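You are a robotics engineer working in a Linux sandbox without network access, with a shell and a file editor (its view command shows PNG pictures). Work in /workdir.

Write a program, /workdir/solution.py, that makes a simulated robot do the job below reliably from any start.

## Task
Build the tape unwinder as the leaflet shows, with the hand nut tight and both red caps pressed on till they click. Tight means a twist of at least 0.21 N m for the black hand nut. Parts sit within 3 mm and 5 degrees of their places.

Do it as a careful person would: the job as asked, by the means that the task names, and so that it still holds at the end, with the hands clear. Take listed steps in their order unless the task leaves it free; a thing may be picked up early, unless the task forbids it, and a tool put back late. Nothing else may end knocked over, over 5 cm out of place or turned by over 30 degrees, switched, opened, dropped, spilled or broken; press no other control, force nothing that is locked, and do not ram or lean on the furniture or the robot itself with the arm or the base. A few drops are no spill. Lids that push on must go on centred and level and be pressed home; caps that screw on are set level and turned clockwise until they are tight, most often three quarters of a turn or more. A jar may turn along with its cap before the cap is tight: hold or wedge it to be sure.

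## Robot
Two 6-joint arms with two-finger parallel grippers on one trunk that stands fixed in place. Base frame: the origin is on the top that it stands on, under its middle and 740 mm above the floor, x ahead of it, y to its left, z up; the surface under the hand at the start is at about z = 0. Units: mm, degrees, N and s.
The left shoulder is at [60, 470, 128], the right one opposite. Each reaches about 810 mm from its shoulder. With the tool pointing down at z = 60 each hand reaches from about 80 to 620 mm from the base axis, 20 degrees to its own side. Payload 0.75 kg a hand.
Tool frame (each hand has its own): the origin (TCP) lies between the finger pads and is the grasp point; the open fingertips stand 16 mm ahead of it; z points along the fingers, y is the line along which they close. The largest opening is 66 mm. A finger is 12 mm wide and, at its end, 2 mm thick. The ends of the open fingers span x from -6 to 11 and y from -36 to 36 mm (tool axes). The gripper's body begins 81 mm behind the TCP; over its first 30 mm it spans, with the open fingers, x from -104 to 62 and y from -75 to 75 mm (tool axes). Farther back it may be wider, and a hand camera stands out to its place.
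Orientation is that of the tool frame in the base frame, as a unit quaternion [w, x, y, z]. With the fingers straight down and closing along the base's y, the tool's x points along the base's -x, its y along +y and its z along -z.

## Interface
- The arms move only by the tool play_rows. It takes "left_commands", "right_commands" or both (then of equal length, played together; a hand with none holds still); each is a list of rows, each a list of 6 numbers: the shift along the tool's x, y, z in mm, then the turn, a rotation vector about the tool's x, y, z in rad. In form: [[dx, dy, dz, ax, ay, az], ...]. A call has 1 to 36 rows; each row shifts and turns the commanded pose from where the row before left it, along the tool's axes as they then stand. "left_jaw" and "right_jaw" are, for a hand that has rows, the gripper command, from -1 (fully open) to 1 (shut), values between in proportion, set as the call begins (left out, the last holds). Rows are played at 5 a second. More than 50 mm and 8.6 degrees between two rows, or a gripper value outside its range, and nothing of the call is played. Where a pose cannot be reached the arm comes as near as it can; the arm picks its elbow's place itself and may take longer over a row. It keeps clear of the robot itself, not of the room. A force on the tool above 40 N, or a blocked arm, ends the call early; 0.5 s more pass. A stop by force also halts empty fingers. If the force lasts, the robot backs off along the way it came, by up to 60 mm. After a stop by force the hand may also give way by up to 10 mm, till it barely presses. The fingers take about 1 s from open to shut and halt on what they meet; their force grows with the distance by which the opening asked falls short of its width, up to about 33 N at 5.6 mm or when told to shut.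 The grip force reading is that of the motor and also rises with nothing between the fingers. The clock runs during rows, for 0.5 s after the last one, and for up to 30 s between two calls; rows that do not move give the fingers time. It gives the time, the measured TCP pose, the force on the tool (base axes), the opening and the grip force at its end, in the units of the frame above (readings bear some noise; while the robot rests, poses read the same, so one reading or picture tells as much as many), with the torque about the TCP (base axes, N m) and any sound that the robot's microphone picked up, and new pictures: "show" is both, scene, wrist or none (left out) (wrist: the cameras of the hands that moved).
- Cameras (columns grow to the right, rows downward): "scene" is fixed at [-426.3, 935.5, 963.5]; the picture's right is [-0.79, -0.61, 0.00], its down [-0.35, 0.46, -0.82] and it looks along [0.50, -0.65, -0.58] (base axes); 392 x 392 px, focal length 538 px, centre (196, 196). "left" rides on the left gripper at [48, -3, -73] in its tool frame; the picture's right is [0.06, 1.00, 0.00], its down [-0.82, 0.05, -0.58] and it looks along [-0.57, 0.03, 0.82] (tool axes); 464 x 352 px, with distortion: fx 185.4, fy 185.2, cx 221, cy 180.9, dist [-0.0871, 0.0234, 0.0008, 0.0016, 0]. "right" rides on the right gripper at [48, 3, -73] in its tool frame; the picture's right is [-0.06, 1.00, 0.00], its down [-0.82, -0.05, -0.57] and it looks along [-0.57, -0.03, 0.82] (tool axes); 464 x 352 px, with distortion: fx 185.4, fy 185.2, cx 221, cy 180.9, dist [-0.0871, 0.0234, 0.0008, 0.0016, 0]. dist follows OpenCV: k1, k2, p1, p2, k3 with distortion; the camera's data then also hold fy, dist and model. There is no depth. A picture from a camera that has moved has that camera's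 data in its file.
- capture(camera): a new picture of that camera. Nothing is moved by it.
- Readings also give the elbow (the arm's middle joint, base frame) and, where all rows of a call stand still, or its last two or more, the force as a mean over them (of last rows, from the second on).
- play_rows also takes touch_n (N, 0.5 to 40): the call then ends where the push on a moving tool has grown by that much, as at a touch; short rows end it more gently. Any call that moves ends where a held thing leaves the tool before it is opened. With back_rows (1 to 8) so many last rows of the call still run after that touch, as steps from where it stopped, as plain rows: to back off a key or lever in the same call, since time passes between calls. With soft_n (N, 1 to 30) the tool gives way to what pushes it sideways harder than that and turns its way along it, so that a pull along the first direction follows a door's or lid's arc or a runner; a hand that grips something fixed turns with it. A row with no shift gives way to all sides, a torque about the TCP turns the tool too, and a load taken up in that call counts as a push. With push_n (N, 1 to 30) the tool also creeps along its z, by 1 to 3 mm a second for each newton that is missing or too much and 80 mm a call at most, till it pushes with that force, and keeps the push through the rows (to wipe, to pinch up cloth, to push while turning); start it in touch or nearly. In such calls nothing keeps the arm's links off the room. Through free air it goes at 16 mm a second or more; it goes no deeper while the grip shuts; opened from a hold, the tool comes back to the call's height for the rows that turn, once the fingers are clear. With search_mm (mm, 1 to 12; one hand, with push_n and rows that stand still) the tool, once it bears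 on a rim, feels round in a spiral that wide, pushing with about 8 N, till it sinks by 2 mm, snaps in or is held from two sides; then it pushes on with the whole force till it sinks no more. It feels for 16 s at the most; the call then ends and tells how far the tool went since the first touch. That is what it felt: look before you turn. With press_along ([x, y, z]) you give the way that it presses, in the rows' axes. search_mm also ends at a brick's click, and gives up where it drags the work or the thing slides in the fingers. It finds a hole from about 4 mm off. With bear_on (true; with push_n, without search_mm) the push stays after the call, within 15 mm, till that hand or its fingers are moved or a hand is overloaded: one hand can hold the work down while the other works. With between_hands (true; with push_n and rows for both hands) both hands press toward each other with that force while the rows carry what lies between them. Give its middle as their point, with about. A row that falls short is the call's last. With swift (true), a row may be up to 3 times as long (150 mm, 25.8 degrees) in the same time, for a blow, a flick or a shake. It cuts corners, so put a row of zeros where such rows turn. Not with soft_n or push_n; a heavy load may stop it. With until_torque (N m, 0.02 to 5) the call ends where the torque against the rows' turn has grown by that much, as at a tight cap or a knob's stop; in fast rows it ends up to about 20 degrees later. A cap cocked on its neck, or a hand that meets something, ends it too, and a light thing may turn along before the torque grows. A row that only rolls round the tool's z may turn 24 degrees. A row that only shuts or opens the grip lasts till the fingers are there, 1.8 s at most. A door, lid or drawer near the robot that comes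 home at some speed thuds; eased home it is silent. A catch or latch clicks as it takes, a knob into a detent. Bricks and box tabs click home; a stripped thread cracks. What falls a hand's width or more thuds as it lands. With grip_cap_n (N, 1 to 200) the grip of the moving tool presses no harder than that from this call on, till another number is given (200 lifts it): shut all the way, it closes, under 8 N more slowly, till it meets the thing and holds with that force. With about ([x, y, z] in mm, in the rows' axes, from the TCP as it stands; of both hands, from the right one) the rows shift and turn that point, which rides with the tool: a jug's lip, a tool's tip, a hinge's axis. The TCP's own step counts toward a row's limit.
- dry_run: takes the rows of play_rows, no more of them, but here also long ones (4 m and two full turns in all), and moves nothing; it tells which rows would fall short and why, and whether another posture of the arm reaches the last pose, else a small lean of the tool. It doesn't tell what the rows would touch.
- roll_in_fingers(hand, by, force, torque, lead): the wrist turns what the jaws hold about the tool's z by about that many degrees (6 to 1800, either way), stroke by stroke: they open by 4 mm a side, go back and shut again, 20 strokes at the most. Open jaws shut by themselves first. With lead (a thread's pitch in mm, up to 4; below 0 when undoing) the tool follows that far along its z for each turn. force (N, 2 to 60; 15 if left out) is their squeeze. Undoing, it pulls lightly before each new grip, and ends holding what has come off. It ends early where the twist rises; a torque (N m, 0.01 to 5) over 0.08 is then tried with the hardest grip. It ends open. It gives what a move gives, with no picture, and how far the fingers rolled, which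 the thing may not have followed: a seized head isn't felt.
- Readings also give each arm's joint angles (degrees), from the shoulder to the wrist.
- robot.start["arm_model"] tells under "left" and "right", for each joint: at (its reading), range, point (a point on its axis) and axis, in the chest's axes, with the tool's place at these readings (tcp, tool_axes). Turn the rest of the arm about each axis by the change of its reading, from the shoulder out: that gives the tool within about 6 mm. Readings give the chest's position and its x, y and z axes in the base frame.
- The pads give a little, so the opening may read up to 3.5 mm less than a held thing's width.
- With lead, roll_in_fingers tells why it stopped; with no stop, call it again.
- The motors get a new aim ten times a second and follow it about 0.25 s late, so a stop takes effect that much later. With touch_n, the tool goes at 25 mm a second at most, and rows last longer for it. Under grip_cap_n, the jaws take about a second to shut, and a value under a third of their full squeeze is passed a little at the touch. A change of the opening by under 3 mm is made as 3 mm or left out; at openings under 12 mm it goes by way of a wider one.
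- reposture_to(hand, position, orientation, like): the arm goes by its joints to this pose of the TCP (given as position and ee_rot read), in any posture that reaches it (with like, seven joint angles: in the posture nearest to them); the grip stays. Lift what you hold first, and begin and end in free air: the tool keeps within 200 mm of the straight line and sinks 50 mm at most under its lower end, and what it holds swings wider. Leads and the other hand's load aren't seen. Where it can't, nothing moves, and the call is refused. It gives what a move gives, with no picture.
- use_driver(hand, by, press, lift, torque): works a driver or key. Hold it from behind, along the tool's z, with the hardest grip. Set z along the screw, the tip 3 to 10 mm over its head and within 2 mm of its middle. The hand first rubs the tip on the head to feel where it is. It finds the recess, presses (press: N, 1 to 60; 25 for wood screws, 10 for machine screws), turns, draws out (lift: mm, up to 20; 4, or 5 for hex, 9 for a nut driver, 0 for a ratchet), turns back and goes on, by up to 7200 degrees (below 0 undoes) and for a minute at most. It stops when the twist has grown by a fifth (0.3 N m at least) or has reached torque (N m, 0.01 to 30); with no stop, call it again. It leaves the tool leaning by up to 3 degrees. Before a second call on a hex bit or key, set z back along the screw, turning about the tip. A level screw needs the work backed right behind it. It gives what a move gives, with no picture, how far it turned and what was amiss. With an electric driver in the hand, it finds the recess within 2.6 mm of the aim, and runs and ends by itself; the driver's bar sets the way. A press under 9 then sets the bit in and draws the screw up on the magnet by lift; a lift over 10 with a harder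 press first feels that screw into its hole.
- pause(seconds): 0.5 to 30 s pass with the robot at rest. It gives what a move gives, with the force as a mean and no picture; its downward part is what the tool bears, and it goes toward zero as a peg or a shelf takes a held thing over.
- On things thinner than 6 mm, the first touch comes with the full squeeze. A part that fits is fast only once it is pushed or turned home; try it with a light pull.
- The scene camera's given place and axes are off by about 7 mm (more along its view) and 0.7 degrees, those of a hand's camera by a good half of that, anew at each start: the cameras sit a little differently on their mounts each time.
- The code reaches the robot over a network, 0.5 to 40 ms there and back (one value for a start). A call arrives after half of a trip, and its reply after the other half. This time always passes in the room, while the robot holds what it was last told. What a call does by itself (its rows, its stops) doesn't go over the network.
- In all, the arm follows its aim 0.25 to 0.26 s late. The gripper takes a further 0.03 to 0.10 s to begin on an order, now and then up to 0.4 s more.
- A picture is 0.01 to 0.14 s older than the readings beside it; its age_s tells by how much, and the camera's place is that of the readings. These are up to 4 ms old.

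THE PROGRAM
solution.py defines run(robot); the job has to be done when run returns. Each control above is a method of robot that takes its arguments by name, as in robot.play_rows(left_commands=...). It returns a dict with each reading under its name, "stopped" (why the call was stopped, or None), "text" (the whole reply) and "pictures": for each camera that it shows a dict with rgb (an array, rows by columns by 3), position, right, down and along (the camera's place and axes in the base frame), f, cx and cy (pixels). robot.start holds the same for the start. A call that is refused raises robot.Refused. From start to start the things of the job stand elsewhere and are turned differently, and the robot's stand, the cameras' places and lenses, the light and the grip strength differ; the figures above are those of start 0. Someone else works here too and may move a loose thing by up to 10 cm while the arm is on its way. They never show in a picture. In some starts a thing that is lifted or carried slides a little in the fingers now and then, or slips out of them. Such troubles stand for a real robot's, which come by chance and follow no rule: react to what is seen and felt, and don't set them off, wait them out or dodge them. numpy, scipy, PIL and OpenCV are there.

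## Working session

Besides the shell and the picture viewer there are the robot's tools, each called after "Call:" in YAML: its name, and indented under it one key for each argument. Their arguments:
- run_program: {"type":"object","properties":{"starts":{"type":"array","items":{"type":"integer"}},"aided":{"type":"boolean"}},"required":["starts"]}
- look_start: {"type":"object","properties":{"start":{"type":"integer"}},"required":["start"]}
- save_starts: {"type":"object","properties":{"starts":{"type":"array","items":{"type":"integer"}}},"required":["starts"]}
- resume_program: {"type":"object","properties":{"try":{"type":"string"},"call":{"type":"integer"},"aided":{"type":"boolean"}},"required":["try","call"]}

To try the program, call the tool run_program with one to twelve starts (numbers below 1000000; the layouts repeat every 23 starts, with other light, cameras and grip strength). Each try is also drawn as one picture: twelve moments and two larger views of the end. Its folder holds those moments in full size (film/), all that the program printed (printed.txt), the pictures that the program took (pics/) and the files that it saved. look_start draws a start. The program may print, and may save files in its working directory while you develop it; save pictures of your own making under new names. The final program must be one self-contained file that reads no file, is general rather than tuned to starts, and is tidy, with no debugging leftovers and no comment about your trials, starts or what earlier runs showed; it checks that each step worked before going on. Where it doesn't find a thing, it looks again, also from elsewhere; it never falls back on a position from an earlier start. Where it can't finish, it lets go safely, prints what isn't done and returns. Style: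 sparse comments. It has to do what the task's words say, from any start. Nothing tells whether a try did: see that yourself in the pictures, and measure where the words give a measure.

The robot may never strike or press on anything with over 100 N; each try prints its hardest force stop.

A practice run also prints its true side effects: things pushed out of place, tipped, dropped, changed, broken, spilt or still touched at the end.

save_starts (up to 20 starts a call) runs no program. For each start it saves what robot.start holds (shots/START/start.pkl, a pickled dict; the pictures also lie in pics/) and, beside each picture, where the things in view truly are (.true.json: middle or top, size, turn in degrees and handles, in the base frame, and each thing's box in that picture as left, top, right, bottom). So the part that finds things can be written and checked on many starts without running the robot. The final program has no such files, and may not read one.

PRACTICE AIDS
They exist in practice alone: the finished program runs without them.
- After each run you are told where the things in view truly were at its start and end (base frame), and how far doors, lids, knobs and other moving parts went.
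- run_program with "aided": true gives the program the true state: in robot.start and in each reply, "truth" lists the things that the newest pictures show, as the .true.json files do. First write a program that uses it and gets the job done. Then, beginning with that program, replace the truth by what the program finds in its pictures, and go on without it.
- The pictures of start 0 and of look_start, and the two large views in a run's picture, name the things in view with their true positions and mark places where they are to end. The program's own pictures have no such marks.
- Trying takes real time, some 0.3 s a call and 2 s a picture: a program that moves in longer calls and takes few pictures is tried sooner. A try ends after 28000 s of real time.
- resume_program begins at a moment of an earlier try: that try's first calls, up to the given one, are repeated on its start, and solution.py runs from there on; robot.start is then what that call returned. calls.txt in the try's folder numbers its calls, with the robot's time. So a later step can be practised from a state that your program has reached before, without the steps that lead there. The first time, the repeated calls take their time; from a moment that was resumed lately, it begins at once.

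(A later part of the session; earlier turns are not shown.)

```bash
cd /workdir && ls -la . src dev && wc -l src/*.py
```

```text
.:
total 72
drwxr-xr-x  8 agent agent  4096 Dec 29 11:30 .
drwxr-xr-x 22 root  root   4096 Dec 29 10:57 ..
drwxr-xr-x  2 agent agent  4096 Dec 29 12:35 dev
drwxr-xr-x  2 agent agent  4096 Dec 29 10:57 pics
drwxr-xr-x 26 agent agent  4096 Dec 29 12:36 runs
drwxr-xr-x 27 agent agent  4096 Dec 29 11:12 shots
-rw-r--r--  1 agent agent 34426 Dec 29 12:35 solution.py
drwxr-xr-x  2 agent agent  4096 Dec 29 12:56 src
drwxr-xr-x  3 agent agent  4096 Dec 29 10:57 start0

dev:
total 116
drwxr-xr-x 2 agent agent 4096 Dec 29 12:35 .
drwxr-xr-x 8 agent agent 4096 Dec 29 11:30 ..
-rw-r--r-- 1 agent agent  609 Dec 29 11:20 an.py
-rw-r--r-- 1 agent agent 1675 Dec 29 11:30 arm0.py
-rw-r--r-- 1 agent agent 5100 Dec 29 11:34 cal0.py
-rw-r--r-- 1 agent agent 1267 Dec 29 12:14 common.py
-rw-r--r-- 1 agent agent 1756 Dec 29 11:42 dims.py
-rw-r--r-- 1 agent agent 2080 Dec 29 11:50 dv.py
-rw-r--r-- 1 agent agent  557 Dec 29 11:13 e1.py
-rw-r--r-- 1 agent agent  877 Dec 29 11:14 e2.py
-rw-r--r-- 1 agent agent 1194 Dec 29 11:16 e3.py
-rw-r--r-- 1 agent agent  687 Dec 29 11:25 e4.py
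-rw-r--r-- 1 agent agent  528 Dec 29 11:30 e5.py
-rw-r--r-- 1 agent agent  923 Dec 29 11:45 e6.py
-rw-r--r-- 1 agent agent 6035 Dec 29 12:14 e7.py
-rw-r--r-- 1 agent agent 1543 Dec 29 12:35 e8.py
-rw-r--r-- 1 agent agent 2759 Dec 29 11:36 fing.py
-rw-r--r-- 1 agent agent 1693 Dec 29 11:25 kin.py
-rw-r--r-- 1 agent agent 1334 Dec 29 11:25 lib0.py
-rw-r--r-- 1 agent agent  358 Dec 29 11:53 log0.py
-rw-r--r-- 1 agent agent  754 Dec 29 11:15 mont.py
-rw-r--r-- 1 agent agent  805 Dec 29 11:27 plot.py
-rw-r--r-- 1 agent agent  654 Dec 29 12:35 resume.py
-rw-r--r-- 1 agent agent  382 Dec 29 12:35 say.py
-rw-r--r-- 1 agent agent 4988 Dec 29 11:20 sfm.py
-rw-r--r-- 1 agent agent  491 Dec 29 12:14 vm.py

src:
total 64
drwxr-xr-x 2 agent agent  4096 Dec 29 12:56 .
drwxr-xr-x 8 agent agent  4096 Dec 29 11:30 ..
-rw-r--r-- 1 agent agent  5091 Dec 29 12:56 a_geom.py
-rw-r--r-- 1 agent agent  5337 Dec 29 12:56 b_view.py
-rw-r--r-- 1 agent agent 10307 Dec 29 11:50 c_calib.py
-rw-r--r-- 1 agent agent  5618 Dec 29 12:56 d_shape.py
-rw-r--r-- 1 agent agent  1525 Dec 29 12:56 da_parts.py
-rw-r--r-- 1 agent agent  4762 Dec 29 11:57 e_arm.py
-rw-r--r-- 1 agent agent  5598 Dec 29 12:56 f_find.py
  142 src/a_geom.py
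  107 src/b_view.py
  204 src/c_calib.py
  118 src/d_shape.py
   34 src/da_parts.py
  102 src/e_arm.py
   95 src/f_find.py
  802 total
```

```bash
cd /workdir && cat src/a_geom.py src/b_view.py src/c_calib.py
```

```text
"""Builds the tape unwinder: cork ring, blue flange, film roll, black flange, spacer, hand nut,
two guide rollers and two caps. All positions come from the hand cameras."""
import itertools
from dataclasses import dataclass

import cv2
import numpy as np
from scipy.spatial.transform import Rotation

UP = np.array([0.0, 0.0, 1.0])
TOOL_DOWN = np.diag([-1.0, 1.0, -1.0])
TRAVEL_HEIGHT = 175.0
rad = np.radians


class Trouble(Exception):
    """A step did not work out."""


def norm(v):
    return np.linalg.norm(v, axis=-1)


def unit(v):
    return v / np.maximum(norm(v), 1e-12)[..., None]


def turn(vector):
    return Rotation.from_rotvec(vector).as_matrix()


def turn_vector(matrix):
    return Rotation.from_matrix(matrix).as_rotvec()


def rot_x(a):
    c, s = np.cos(a), np.sin(a)
    return np.array([[1, 0, 0], [0, c, -s], [0, s, c]])


def rot_y(a):
    c, s = np.cos(a), np.sin(a)
    return np.array([[c, 0, s], [0, 1, 0], [-s, 0, c]])


def rot_z(a):
    c, s = np.cos(a), np.sin(a)
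    return np.array([[c, -s, 0], [s, c, 0], [0, 0, 1]])


def heading(v):
    return np.arctan2(v[1], v[0])


def angle_between(a, b):
    return np.degrees(np.arccos(np.clip(np.dot(a, b), -1, 1)))


def frame_along(axis):
    """The least turn that takes z to the axis."""
    side = np.cross(UP, axis)
    if norm(side) < 1e-9:
        return np.eye(3) if axis[2] > 0 else TOOL_DOWN.copy()
    return turn(unit(side) * np.arctan2(norm(side), axis[2]))


def tool_frame(yaw, pitch=0.0, roll=0.0):
    """Fingers down, then pitched up toward the heading `yaw`."""
    return rot_z(yaw) @ rot_y(-pitch) @ rot_x(roll) @ TOOL_DOWN


class Kinematics:
    """A six-joint arm with a spherical wrist, measured out from the robot's own arm model."""
    JOINTS = [0, 1, 3, 4, 5, 6]

    def __init__(self, start, side):
        model = start["arm_model"][side]
        points = np.array(model["point"])
        self.limits = rad(model["range"])[self.JOINTS]
        self.spin = np.sign(model["axis"][0][2])
        self.shoulder = points[1] + [0, 0, round(start["chest position"][2])]
        upper = points[3] - points[1]
        self.upper = norm(upper)
        self.fore = norm(points[5] - points[3])
        self.hand = norm(model["tcp"] - points[5])
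        self.crank = np.arctan2(np.dot(upper, np.cross(model["axis"][1], UP)), upper[2]) - rad(model["at"][1])

    def chain(self, q):
        """Tool position and axes, then a point on each joint and its axis."""
        waist = rot_z(self.spin * q[0])
        elbow = self.shoulder + waist @ rot_y(q[1] + self.crank)[:, 2] * self.upper
        fore = waist @ rot_y(q[1] + q[2])
        wrist = elbow + fore[:, 2] * self.fore
        rolled = fore @ rot_z(self.spin * q[3])
        tool = rolled @ rot_y(q[4]) @ rot_z(self.spin * q[5])
        points = np.array([self.shoulder, self.shoulder, elbow, wrist, wrist, wrist])
        axes = np.array([self.spin * UP, waist[:, 1], waist[:, 1], self.spin * fore[:, 2], rolled[:, 1],
                         self.spin * tool[:, 2]])
        return wrist + tool[:, 2] * self.hand, tool, points, axes

    def pose(self, q):
        return self.chain(q)[:2]

    def jacobian(self, q, at=None):
        p, _, points, axes = self.chain(q)
        return np.vstack([np.cross(axes, (p if at is None else at) - points).T, axes.T])

    def place_wrist(self, wrist):
        """The first three joints for this wrist position, or None."""
        w = wrist - self.shoulder
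        c = (w @ w - self.upper ** 2 - self.fore ** 2) / (2 * self.upper * self.fore)
        if abs(c) >= 1:
            return None
        bend = np.arccos(c)
        lean = np.arctan2(norm(w[:2]), w[2]) - np.arctan2(self.fore * np.sin(bend), self.upper + self.fore * c)
        return np.array([self.spin * heading(w), lean - self.crank, bend + self.crank])

    def solve(self, p, R):
        q = self.place_wrist(p - R[:, 2] * self.hand)
        if q is None:
            return None
        m = (rot_z(self.spin * q[0]) @ rot_y(q[1] + q[2])).T @ R
        return np.r_[q, self.spin * heading(m[:, 2]), np.arccos(np.clip(m[2, 2], -1, 1)),
                     self.spin * np.arctan2(m[2, 1], -m[2, 0])]

    def comfortable(self, q):
        margin = rad(5)
        return (q is not None and np.all(q > self.limits[:, 0] + margin) and np.all(q < self.limits[:, 1] - margin)
                and q[2] - self.crank > rad(20) and q[4] > rad(12) and abs(q[3]) < rad(100))

    def sweep(self, q0, q1, count):
        """Joint angles on the way, with the wrist going round the shoulder and the tool keeping its slope."""
        ends = []
        for q in (q0, q1):
            w = self.chain(q)[2][3] - self.shoulder
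            ends.append(np.array([norm(w[:2]), heading(w), w[2], q[3], q[1] + q[2] + q[4], q[5]]))
        path = []
        for t in np.arange(1, count + 1) / count:
            r, a, z, roll, slope, spin = ends[0] + (ends[1] - ends[0]) * t
            q = self.place_wrist(self.shoulder + [r * np.cos(a), r * np.sin(a), z])
            path.append(np.r_[q, roll, slope - q[1] - q[2], spin])
        return path


class Lens:
    def __init__(self, picture):
        self.focal = np.array([picture["f"], picture.get("fy", picture["f"])])
        self.centre = np.array([picture["cx"], picture["cy"]]) - 0.5
        self.dist = np.array(picture.get("dist", np.zeros(5)), float)

    def project(self, points):
        depth = np.maximum(points[..., 2], 1e-3)
        x, y = np.clip(points[..., 0] / depth, -2, 2), np.clip(points[..., 1] / depth, -2, 2)
        k1, k2, p1, p2, k3 = self.dist
        r = x * x + y * y
        gain = 1 + r * (k1 + r * (k2 + r * k3))
        bent = np.stack([x * gain + 2 * p1 * x * y + p2 * (r + 2 * x * x),
                         y * gain + 2 * p2 * x * y + p1 * (r + 2 * y * y)], -1)
        return bent * self.focal + self.centre

    def rays(self, pixels):
        pixels = np.asarray(pixels, float)
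        rays = np.ones(pixels.shape[:-1] + (3,))
        rays[..., :2] = (pixels - self.centre) / self.focal
        for _ in range(10):
            rays[..., :2] += (pixels - self.project(rays)) / self.focal
        return unit(rays)


def sample(image, pixels, mode=cv2.INTER_LINEAR):
    flat = pixels.reshape(-1, 2).astype(np.float32)
    padded = np.zeros((len(flat) // 256 + 1, 256, 2), np.float32)
    padded.reshape(-1, 2)[:len(flat)] = flat
    values = cv2.remap(image, padded, None, mode, borderMode=cv2.BORDER_REPLICATE)
    return values.reshape(-1, *image.shape[2:])[:len(flat)].reshape(pixels.shape[:-1] + image.shape[2:])


class View:
    """A picture with the camera's place (p) and axes (R); `clear` marks what the fingers leave free."""

    def __init__(self, rgb, lens, p=None, R=None):
        self.rgb, self.lens, self.p, self.R = rgb, lens, p, R
        self.image = cv2.GaussianBlur(rgb.astype(np.float32), (0, 0), 0.6)
        self.clear = np.pad(np.ones((rgb.shape[0] - 8, rgb.shape[1] - 8), np.uint8), 4)

    def project(self, points):
        return self.lens.project((points - self.p) @ self.R)

    def rays(self, pixels):
        return self.lens.rays(pixels) @ self.R.T

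    def sees(self, points):
        return sample(self.clear, self.project(points), cv2.INTER_NEAREST) > 0

    def on_plane(self, pixels, height):
        rays = self.rays(pixels)
        return self.p + rays * ((height - self.p[2]) / np.minimum(rays[..., 2], -1e-3))[..., None]

    def outline(self, points, tangents):
        """Pixels, their normals, and how fast each point's shift moves it along its normal."""
        pixels = self.project(points + np.vstack([np.zeros(3), np.eye(3) * 0.01])[:, None])
        slope = (pixels[1:] - pixels[0]) * 100
        along = unit(np.einsum("knc,nk->nc", slope, tangents))
        normals = np.c_[along[:, 1], -along[:, 0]]
        return pixels[0], normals, np.einsum("knc,nc->nk", slope, normals)

    def edges(self, pixels, normals, reach):
        """The offset to the nearest strong edge along each normal, and its strength."""
        steps = np.arange(-np.ceil(reach * 2) - 2, np.ceil(reach * 2) + 3) * 0.5
        line = pixels[:, None] + normals[:, None] * steps[:, None]
        along = np.c_[-normals[:, 1], normals[:, 0]][:, None] * 0.7
        profile = (sample(self.image, line + along, cv2.INTER_CUBIC) + sample(self.image, line - along, cv2.INTER_CUBIC))
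        strength = norm(profile[:, 2:] - profile[:, :-2]) / 2
        before, here, after = strength[:, :-2], strength[:, 1:-1], strength[:, 2:]
        worth = np.sqrt(here) * (here >= before) * (here > after) * np.exp(-0.5 * (steps[2:-2] / (0.7 * reach)) ** 2)
        at = np.arange(len(pixels)), worth.argmax(1)
        bend = np.minimum(before[at] - 2 * here[at] + after[at], -1e-6)
        offset = steps[2:-2][at[1]] + 0.25 * np.clip((before[at] - after[at]) / bend, -1, 1)
        return offset, here[at] * (worth[at] > 0)

    def equations(self, points, tangents, pivot, reach):
        """Normal equations for the shift and turn about `pivot` that bring an outline onto its edges."""
        if len(points) < 4:
            return np.zeros((6, 6)), np.zeros(6)
        pixels, normals, slope = self.outline(points, tangents)
        offset, strength = self.edges(pixels, normals, reach)
        weight = strength ** 2 / (strength ** 2 + 8 ** 2) / (1 + (offset / (0.3 * reach)) ** 2) ** 2 / 0.5 ** 2
        jacobian = np.c_[slope, np.cross(points - pivot, slope)]
        return jacobian.T @ (jacobian * weight[:, None]), jacobian.T @ (offset * weight)

    def agreement(self, points, tangents):
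        """From 0 to 1 for each point of an outline: whether an edge peaks there and runs along it."""
        if len(points) < 4:
            return np.zeros(0)
        pixels, normals, _ = self.outline(points, tangents)
        offset, strength = self.edges(pixels, normals, 1.5)
        along = np.c_[-normals[:, 1], normals[:, 0]]
        pixels = pixels + normals * offset[:, None]
        lengthwise = norm(sample(self.image, pixels + along / 2) - sample(self.image, pixels - along / 2))
        return strength ** 2 / (strength ** 2 + 8 * lengthwise ** 2 + 6 ** 2) * np.exp(-0.5 * (offset / 0.8) ** 2)


def segment(a, b, spacing):
    count = max(2, int(norm(b - a) / spacing))
    return a + (b - a) * ((np.arange(count) + 0.5) / count)[:, None], np.tile(unit(b - a), (count, 1))


def join(pieces):
    return tuple(np.concatenate(column) for column in zip(*pieces))


# The outline of a finger as the hand camera sees it: far edge, tip, near edge (tool axes, y from the pad).
FINGER = np.array([[-16.15, 4.07, -24.0], [-1.55, 0.0, 16.3], [8.1, 0.46, 17.96], [15.43, 18.2, -20.0]])
FINGER_KNUCKLE = np.array([18.6, 25.9, -36.5])


def finger_outline(width):
    pieces = []
    for side in (1, -1):
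        corners = (FINGER + [0, width / 2, 0]) * [1, side, 1]
        for a, b in zip(corners, corners[1:]):
            pieces.append(segment(a + unit(b - a) * 1.2, b - unit(b - a) * 1.2, 1.0))
    return join(pieces)


def camera_axes(picture):
    return Rotation.from_matrix(np.array([picture["right"], picture["down"], picture["along"]]).T).as_matrix()


class Sight:
    """Where a hand and its camera truly are, given what the motors read."""

    def __init__(self, start, side):
        self.side, self.kin = side, Kinematics(start, side)
        picture = start["pictures"][side]
        self.lens = Lens(picture)
        rows, columns = picture["rgb"].shape[:2]
        self.pixel_rays = self.lens.rays(np.stack(np.meshgrid(np.arange(columns), np.arange(rows)), -1))
        self.offsets = np.zeros(6)
        self.stated_mount = self.mount_in(start)
        self.mount = self.stated_mount

    def read_joints(self, reply):
        return rad(reply[self.side + "_joint angles"])[Kinematics.JOINTS]

    def mount_in(self, reply):
        p, R = self.kin.pose(self.read_joints(reply))
        picture = reply["pictures"][self.side]
        return (picture["position"] - p) @ R, R.T @ camera_axes(picture)

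    def average_mount(self, replies):
        mounts = [self.mount_in(reply) for reply in replies]
        self.stated_mount = (np.mean([p for p, _ in mounts], 0),
                             Rotation.from_matrix([R for _, R in mounts]).mean().as_matrix())
        self.mount = self.stated_mount

    def view(self, reply):
        picture = reply["pictures"][self.side]
        view = View(picture["rgb"], self.lens)
        view.sight, view.width = self, reply[self.side + "_grip_width"]
        # The camera's stated place has more digits than the joint readings.
        R = camera_axes(picture) @ self.stated_mount[1].T
        view.q = self.kin.solve(picture["position"] - R @ self.stated_mount[0], R)
        if view.q is None or np.abs(view.q - self.read_joints(reply)).max() > rad(1):
            view.q = self.read_joints(reply)
        self.place(view)
        view.clear = view.clear * self.past_fingers(view.width)
        return view

    def place(self, view):
        view.tool = p, R = self.kin.pose(view.q + self.offsets)
        view.p, view.R = p + R @ self.mount[0], R @ self.mount[1]

    def past_fingers(self, width, margin=0.012):
        eye, axes = self.mount
        covered = np.zeros(self.pixel_rays.shape[:2], bool)
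        for side in (1, -1):
            far, tip_far, tip_near, near, knuckle, outward, inside = (
                np.vstack([FINGER, FINGER_KNUCKLE, FINGER_KNUCKLE + [0, 30, 0], [2, 14, -30]])
                + [0, width / 2, 0]) * [1, side, 1] - eye

            def within(a, b):
                normal = unit(np.cross(a, b))
                return self.pixel_rays @ (normal @ axes * np.sign(normal @ inside)) > -margin

            covered |= within(far, tip_far) & ((within(tip_far, tip_near) & within(tip_near, near))
                                               | (within(knuckle, outward) & ~within(tip_near, near)))
        return ~covered

    def fit_mount(self, fingers):
        """Finds the camera's place from the fingers in a picture whose background is averaged away."""
        eye, axes = self.mount
        points, tangents = finger_outline(fingers.width)
        fingers.p, fingers.R = eye, axes
        _, normals, _ = fingers.outline(points, tangents)
        shifts = np.array(list(itertools.product(np.arange(-16, 16.1, 1.0), repeat=3)))
        few = slice(None, None, 4)
        pixels = fingers.project(points[few] - shifts[:, None])
        shade = np.minimum(fingers.image.max(2), 130)
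        step = sample(shade, pixels + 2 * normals[few]) - sample(shade, pixels - 2 * normals[few])
        fingers.p = eye + shifts[np.abs(step).mean(1).argmax()]
        for reach in (3, 3, 2, 2):
            H, g = fingers.equations(points, tangents, fingers.p, reach)
            fingers.p = fingers.p - np.linalg.solve(H[:3, :3] + np.eye(3), g[:3])
        self.mount = fingers.p, axes


def match_features(views):
    """Pairs of views, and the rays in which both see the same spot."""
    sift = cv2.SIFT_create(nfeatures=900, contrastThreshold=0.015, enable_precise_upscale=True)
    found = {}
    for i, view in enumerate(views):
        grey = cv2.cvtColor(view.rgb, cv2.COLOR_RGB2GRAY)
        spots, marks = sift.detectAndCompute(grey, cv2.erode(view.clear, np.ones((9, 9))))
        if len(spots) > 10:
            found[i] = view.lens.rays([spot.pt for spot in spots]), np.sqrt(marks / marks.sum(1, keepdims=True))
    pairs = []
    for i, j in itertools.combinations(found, 2):
        likeness = found[i][1] @ found[j][1].T
        best = likeness.argmax(1)
        second, first = np.sqrt(np.maximum(2 - 2 * np.partition(likeness, -2, 1)[:, -2:], 0)).T
        good = np.flatnonzero((first < 0.75 * second) & (likeness.argmax(0)[best] == np.arange(len(best))))
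        if len(good) >= 6 and norm(views[i].p - views[j].p) > 20:
            pairs.append((np.full(len(good), i), np.full(len(good), j), found[i][0][good], found[j][0][best[good]]))
    if not pairs:
        raise Trouble("the hand cameras show nothing to calibrate on")
    return join(pairs)


class Calibration:
    """Solves for the joint offsets and camera mounts of both arms from what their cameras see."""
    SPREAD = np.tile(np.r_[rad([1, 0.5, 0.5, 3, 3, 3]), [5] * 3, rad([0.3] * 3)], 2)

    def __init__(self, sights, replies):
        self.sights, self.views, self.fingers = sights, [], []
        for sight in sights:
            mine = [reply for reply in replies if sight.side in reply["pictures"]]
            sight.average_mount(mine)
            average = View(np.mean([reply["pictures"][sight.side]["rgb"] for reply in mine], 0), sight.lens)
            average.width = np.median([reply[sight.side + "_grip_width"] for reply in mine])
            sight.fit_mount(average)
            self.fingers.append(average)
            self.views += [sight.view(reply) for reply in mine]
        self.x = np.concatenate([np.r_[s.offsets, s.mount[0] - s.stated_mount[0], 0, 0, 0] for s in sights])
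        self.matches = match_features(self.views)
        for iteration in range(18):
            self.advance(np.linalg.solve(*self.equations(max(0.4, 10 * 0.7 ** iteration))))
        if np.sum(np.abs(self.misses()[0]) < 0.4) < 300:
            raise Trouble("the hand cameras could not be calibrated")

    def effect(self, view):
        """How the unknowns shift and turn the view's camera."""
        effect, at = np.zeros((6, 24)), 12 * self.sights.index(view.sight)
        effect[:, at:at + 6] = view.sight.kin.jacobian(view.q + view.sight.offsets, view.p)
        effect[:3, at + 6:at + 9] = effect[3:, at + 9:at + 12] = view.tool[1]
        return effect

    def ray_pairs(self):
        first, second, a, b = self.matches
        places, axes = np.array([v.p for v in self.views]), np.array([v.R for v in self.views])
        return (places[first], places[second] - places[first],
                np.einsum("nij,nj->ni", axes[first], a), np.einsum("nij,nj->ni", axes[second], b))

    def misses(self):
        """By how many pixels matched rays pass each other, and the slopes of that."""
        _, gap, a, b = self.ray_pairs()
        across, effect = np.cross(a, b), np.array([self.effect(view) for view in self.views])
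        scale = self.sights[0].lens.focal[0] / np.hypot(norm(np.cross(gap, a)), norm(np.cross(gap, b)))
        slopes = (np.einsum("nk,nkx->nx", np.c_[-across, np.cross(a, np.cross(b, gap))], effect[self.matches[0]])
                  + np.einsum("nk,nkx->nx", np.c_[across, np.cross(b, np.cross(gap, a))], effect[self.matches[1]]))
        return np.sum(gap * across, 1) * scale, slopes * scale[:, None]

    def equations(self, tolerance):
        miss, slopes = self.misses()
        weight = 1 / (1 + (miss / tolerance) ** 2) ** 2 / (1.5 * tolerance) ** 2
        H = slopes.T @ (slopes * weight[:, None]) + np.diag(self.SPREAD ** -2)
        g = -slopes.T @ (weight * miss) - self.x / self.SPREAD ** 2
        for at, sight, average in zip((slice(6, 12), slice(18, 24)), self.sights, self.fingers):
            average.p, average.R = sight.mount
            finger_H, finger_g = average.equations(*finger_outline(average.width), average.p, 2)
            H[at, at] += finger_H
            g[at] -= finger_g
        return H, g

    def advance(self, step):
        self.x += step
        for sight, x in zip(self.sights, self.x.reshape(2, 12)):
            sight.offsets = x[:6].copy()
            sight.mount = sight.stated_mount[0] + x[6:9], turn(x[9:]) @ sight.stated_mount[1]
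        for view in self.views:
            view.sight.place(view)

    def refine(self, base, views):
        """Adds the edges of the unwinder's base, whose size and height are known, and moves it along."""
        for reach in (4, 4, 3, 3, 2, 2, 1.5, 1.5, 1.5):
            H, g = (np.pad(term, (0, 3)) for term in self.equations(0.4))
            for view in views:
                view.sight.place(view)
                edge_H, edge_g = view.equations(*base.outline(view), view.p, reach)
                lever = view.p - base.p
                slide = np.array([[1, 0, 0, 0, 0, 0], [0, 1, 0, 0, 0, 0], [-lever[1], lever[0], 0, 0, 0, 1]]).T
                effect = np.c_[-self.effect(view), slide]
                H += effect.T @ edge_H @ effect
                g += effect.T @ edge_g
            step = np.linalg.solve(H + 1e-6 * np.eye(27), g)
            self.advance(step[:24])
            base.p, base.R = base.p + [step[24], step[25], 0], rot_z(step[26]) @ base.R

    def cloud(self):
        origin, gap, a, b = self.ray_pairs()
        across = np.cross(a, b)
        depth = np.sum(np.cross(gap, b) * across, 1) / np.maximum(norm(across), 1e-6) ** 2
        return (origin + a * depth[:, None])[(np.abs(self.misses()[0]) < 0.5) & (norm(across) > 0.2) & (depth > 0)]
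```

```bash
cd /workdir && cat src/d_shape.py src/da_parts.py src/e_arm.py
```

```text
def circle(centre, radius, spacing):
    count = int(np.clip(2 * np.pi * radius / spacing, 16, 90))
    a = np.arange(count) * 2 * np.pi / count
    return (centre + radius * np.c_[np.cos(a), np.sin(a), 0 * a]), np.c_[-np.sin(a), np.cos(a), 0 * a]


def within_radius(start, way, radius):
    """The stretch of each ray that lies within a radius of the z axis."""
    a, b = np.sum(way[:, :2] ** 2, 1) + 1e-9, np.sum(start[:, :2] * way[:, :2], 1)
    root = np.sqrt(np.maximum(b * b - a * (np.sum(start[:, :2] ** 2, 1) - radius ** 2), 0))
    return (-b - root) / a, (-b + root) / a


def within_slab(start, way, low, high):
    a, b = (low - start) / (way + 1e-9), (high - start) / (way + 1e-9)
    return np.minimum(a, b), np.maximum(a, b)


class Turned:
    """A round thing, given by its profile (radius, height) and the radius of its bore."""

    def __init__(self, profile, bore=0.0, foot=(0, 0, 0), blind=False):
        self.profile, self.bore, self.foot, self.blind = profile, bore, np.array(foot, float), blind
        self.sections = [(min(r0, r1), z0, z1) for (r0, z0), (r1, z1) in zip(profile, profile[1:]) if z1 > z0]
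        self.radius, self.height = np.max(profile, 0)

    def outline(self, eye, spacing):
        rims = self.profile + [(self.bore, z) for z in (0, self.height)[:2 - self.blind] if self.bore]
        pieces = [circle(self.foot + UP * z, radius, spacing) for radius, z in rims]
        toward = eye - self.foot
        for (radius, bottom), (next_radius, top) in zip(self.profile, self.profile[1:]):
            if radius == next_radius and norm(toward[:2]) > 1.5 * radius:
                for side in (1, -1):
                    edge = rot_z(heading(toward) + side * np.arccos(radius / norm(toward[:2])))[:, 0] * radius
                    pieces.append(segment(self.foot + edge + UP * bottom, self.foot + edge + UP * top, spacing))
        return join(pieces)

    def hides(self, points, eye, grow):
        start, way = points - self.foot, eye - points
        hole = within_radius(start, way, 0 if self.blind else max(self.bore - grow, 0))
        hidden = np.zeros(len(points), bool)
        for radius, bottom, top in self.sections:
            a, b = within_radius(start, way, radius + grow)
            c, d = within_slab(start[:, 2], way[:, 2], bottom - grow, top + grow)
            enter, leave = np.maximum(np.maximum(a, c), 0), np.minimum(np.minimum(b, d), 1)
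            hidden |= (enter < leave) & ((enter < hole[0]) | (leave > hole[1]))
        return hidden


class Plate:
    def __init__(self, length, width, bottom, top):
        self.low, self.high = np.array([-length / 2, -width / 2, bottom]), np.array([length / 2, width / 2, top])
        self.height = top

    def outline(self, eye, spacing):
        corners = self.high * [[1, 1, 1], [-1, 1, 1], [-1, -1, 1], [1, -1, 1]]
        return join([segment(a, b, 2 * spacing) for a, b in zip(corners, np.roll(corners, 1, 0))])

    def hides(self, points, eye, grow):
        enter, leave = within_slab(points, eye - points, self.low - grow, self.high + grow)
        return np.maximum(enter.max(1), 0) < np.minimum(leave.min(1), 1)


class Thing:
    """Shapes at a place (p) with axes (R)."""

    def __init__(self, shapes, p, R, kind=None):
        self.shapes, self.p, self.R, self.kind = shapes, np.array(p, float), R, kind

    @property
    def axis(self):
        return self.R[:, 2]

    @property
    def middle(self):
        return self.p + self.axis * self.shapes[0].height / 2

    def at(self, p, R):
        return Thing(self.shapes, p, R, self.kind)

    def hides(self, points, eye, grow=-0.05):
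        points, eye = (points - self.p) @ self.R, (eye - self.p) @ self.R
        return np.any([shape.hides(points, eye, grow) for shape in self.shapes], 0)

    def covers(self, points, grow):
        """Whether the points lie in it or under it."""
        return self.hides(points, points + 500 * UP, grow)

    def outline(self, view, others=()):
        """The points of its edges that the view can see, and their directions."""
        spacing = 2.5 * norm(view.p - self.p) / view.lens.focal[0]
        points, tangents = join([shape.outline((view.p - self.p) @ self.R, spacing) for shape in self.shapes])
        points, tangents = self.p + points @ self.R.T, tangents @ self.R.T
        seen = view.sees(points) & ~self.hides(points, view.p)
        for other in others:
            seen &= ~other.hides(points, view.p, 1.0)
        return points[seen], tangents[seen]

    def fitted(self, views, spread, others=(), reaches=(4, 3, 2, 2, 1.5, 1.5)):
        """Itself, moved onto its edges in the views; `spread` is how far it may be off, in shift and turn."""
        thing, moved, stiffness = self, np.zeros(6), np.diag(np.asarray(spread, float) ** -2)
        for reach in reaches:
            pivot = thing.middle
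            terms = [view.equations(*thing.outline(view, others), pivot, reach) for view in views]
            step = np.linalg.solve(stiffness + sum(H for H, _ in terms), sum(g for _, g in terms) - stiffness @ moved)
            moved += step
            thing = thing.at(pivot + step[:3] + turn(step[3:]) @ (thing.p - pivot), turn(step[3:]) @ thing.R)
        return thing

    def evidence(self, views, others=()):
        """For each visible point of its outline, from 0 to 1: whether the picture has an edge there."""
        return np.concatenate([[]] + [view.agreement(*self.outline(view, others)) for view in views])

    def score(self, views, others=()):
        evidence = self.evidence(views, others)
        return evidence.sum() / (len(evidence) + 10)


@dataclass(eq=False)
class Kind:
    name: str
    shape: Turned
    colour: tuple  # shares of red and green
    shade: int  # 1 if lighter than what it lies on, -1 if darker
    grip_height: float
    grip_width: float
    grip_offset: float = 0.0
    reversible: bool = True

    def at(self, p, R):
        return Thing([self.shape], p, R, self)


GREY = (0.333, 0.333)
CORK = Kind("cork ring", Turned([(23, 0), (23, 12)], 6.4), (0.47, 0.35), 0, 9, 46)
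BLUE = Kind("blue flange", Turned([(58, 0), (58, 4), (37.5, 4), (37.5, 9), (12.4, 9), (12.4, 27)], 6.4),
            (0.17, 0.28), 0, 19, 25, reversible=False)
ROLL = Kind("film roll", Turned([(55, 0), (55, 30)], 37.8), (0.35, 0.345), 1, 22, 17, 46.5)
BLACK = Kind("black flange", Turned([(37, 0), (37, 5), (58, 5), (58, 9), (15.3, 9), (15.3, 25)], 6.4),
             GREY, -1, 18.5, 31, reversible=False)
SPACER = Kind("spacer collar", Turned([(12, 0), (12, 12)], 6.4), GREY, 1, 9, 24)
NUT = Kind("hand nut", Turned([(14.2, 0), (14.2, 18)], 3.7), GREY, -1, 10.5, 29)
ROLLER = Kind("guide roller", Turned([(13, 0), (13, 1.5), (11.3, 1.5), (11.3, 30.5), (13, 30.5), (13, 32)], 4.3),
              GREY, 1, 21, 25)
CAP = Kind("red cap", Turned([(9, 0), (9, 13), (6, 16)], 4, blind=True), (0.58, 0.22), 0, 10.5, 18, reversible=False)

SPINDLE = Turned([(5.9, 0), (5.9, 74), (3.6, 74), (3.6, 94)], foot=(-40, 0, 16))
POSTS = [Turned([(3.9, 0), (3.9, 41)], foot=(75, y, 16)) for y in (32, -32)]
BASE_PLATE = Plate(219.4, 118.4, 0, 15.7)
KIT_BOARD = Plate(280, 260, 0, 8)


class Arm:
    """One arm. `q` are its true joint angles; `aim` is what it is taken to have been told."""
    BREAK_AWAY = rad([0.7, 1.6, 1.6, 1.2, 1.2, 1.2])

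    def __init__(self, robot, side):
        self.robot, self.side = robot, side
        self.sight = Sight(robot.start, side)
        self.kin = self.sight.kin
        self.note(robot.start)
        self.aim = self.q

    def note(self, reply):
        self.reply, self.width = reply, reply[self.side + "_grip_width"]
        joints = self.sight.read_joints(reply)
        axes = Rotation.from_quat(np.roll(reply[self.side + "_ee_rot"], -1)).as_matrix()
        finer = self.kin.solve(np.array(reply[self.side + "_position"]), axes)
        self.read = finer if finer is not None and np.abs(finer - joints).max() < rad(1) else joints

    @property
    def q(self):
        return self.read + self.sight.offsets

    @property
    def pose(self):
        return self.kin.pose(self.q)

    def play(self, path, rest=2, opening=None, look=False, **options):
        """Plays one row for each set of joint angles, then rests; returns a view if asked to look."""
        poses = [self.kin.pose(q - self.sight.offsets) for q in [self.aim] + path]
        rows = [np.r_[(p1 - p0) @ R0, turn_vector(R0.T @ R1)].tolist() for (p0, R0), (p1, R1) in zip(poses, poses[1:])]
        rows += [[0.0] * 6] * rest
        if opening is not None:
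            options[self.side + "_jaw"] = float(np.clip(1 - opening / 33, -1, 1))
        for at in range(0, len(rows), 36):
            show = "wrist" if look and at + 36 >= len(rows) else "none"
            self.note(self.robot.play_rows(**{self.side + "_commands": rows[at:at + 36]}, show=show, **options))
            if self.reply["stopped"]:
                break
        if self.reply["stopped"] or "push_n" in options:
            self.aim = self.q
        elif path:
            self.aim = path[-1]
        if look:
            return self.sight.view(self.reply) if self.side in self.reply["pictures"] else self.look()

    def look(self):
        return self.play([], rest=1, look=True)

    def sweep(self, q0, q1, pace=35.0):
        for count in itertools.count(1):
            path = self.kin.sweep(q0, q1, count)
            poses = [self.kin.pose(q) for q in [q0] + path]
            if all(norm(p1 - p0) < pace and norm(turn_vector(R0.T @ R1)) < rad(7.5)
                   for (p0, R0), (p1, R1) in zip(poses, poses[1:])):
                return path

    def line(self, q, shift, pace=4.0):
        p, R = self.kin.pose(q)
        count = int(np.ceil(norm(shift) / pace))
        path = [self.kin.solve(p + shift * (i + 1) / count, R) for i in range(count)]
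        return list(itertools.takewhile(lambda step: step is not None, path))

    def shift(self, shift, pace=4.0, **options):
        return self.play(self.line(self.aim, shift, pace), **options)

    def raised(self, q, height):
        p, R = self.kin.pose(q)
        if p[2] >= height:
            return q
        inward = unit((self.kin.shoulder - p) * [1, 1, 0])
        for back in range(0, 200, 5):
            higher = self.kin.solve(np.r_[p[:2], height] + inward * back, R)
            if higher is not None and higher[2] - self.kin.crank > rad(20):
                return higher
        return q

    def travel(self, goal, height=TRAVEL_HEIGHT, **options):
        """Goes up, across and down to the goal."""
        self.aim = self.q
        stops = [self.aim, self.raised(self.aim, height), self.raised(goal, height), goal]
        path = [q for a, b in zip(stops, stops[1:]) if b is not a for q in self.sweep(a, b)]
        return self.play(path, **options)

    def settle(self, p, R, tolerance, way=-UP, point=np.zeros(3), tries=12):
        """Comes in along `way` until a point of the tool rests on its line; joint friction needs a run-up."""
        goal = self.kin.solve(p, R)
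        back = self.kin.solve(p - 10 * way, R)
        if goal is None or back is None:
            raise Trouble("a place is out of reach")
        run_up = np.where(back >= goal, 1, -1) * np.maximum(np.abs(back - goal), self.BREAK_AWAY)
        run_up[1] -= max(0, 8 - self.kin.pose(goal + run_up)[0][2] + p[2]) / norm((p - self.kin.shoulder)[:2])
        for attempt in range(tries):
            self.aim = self.q
            end = self.aim + (goal - self.aim) * (1 if attempt < 2 else 0.6)
            self.play(self.sweep(self.aim, end + run_up) + [end + run_up * t for t in (1, 1, 0.8, 0.6, 0.4, 0.2, 0)])
            now, axes = self.pose
            miss = now + axes @ point - p - R @ point
            if (norm(np.cross(miss, way)) < tolerance * (1 + 0.06 * attempt) and abs(miss @ way) < 2.5
                    and norm(turn_vector(axes @ R.T)) < rad(1.2)):
                return
```

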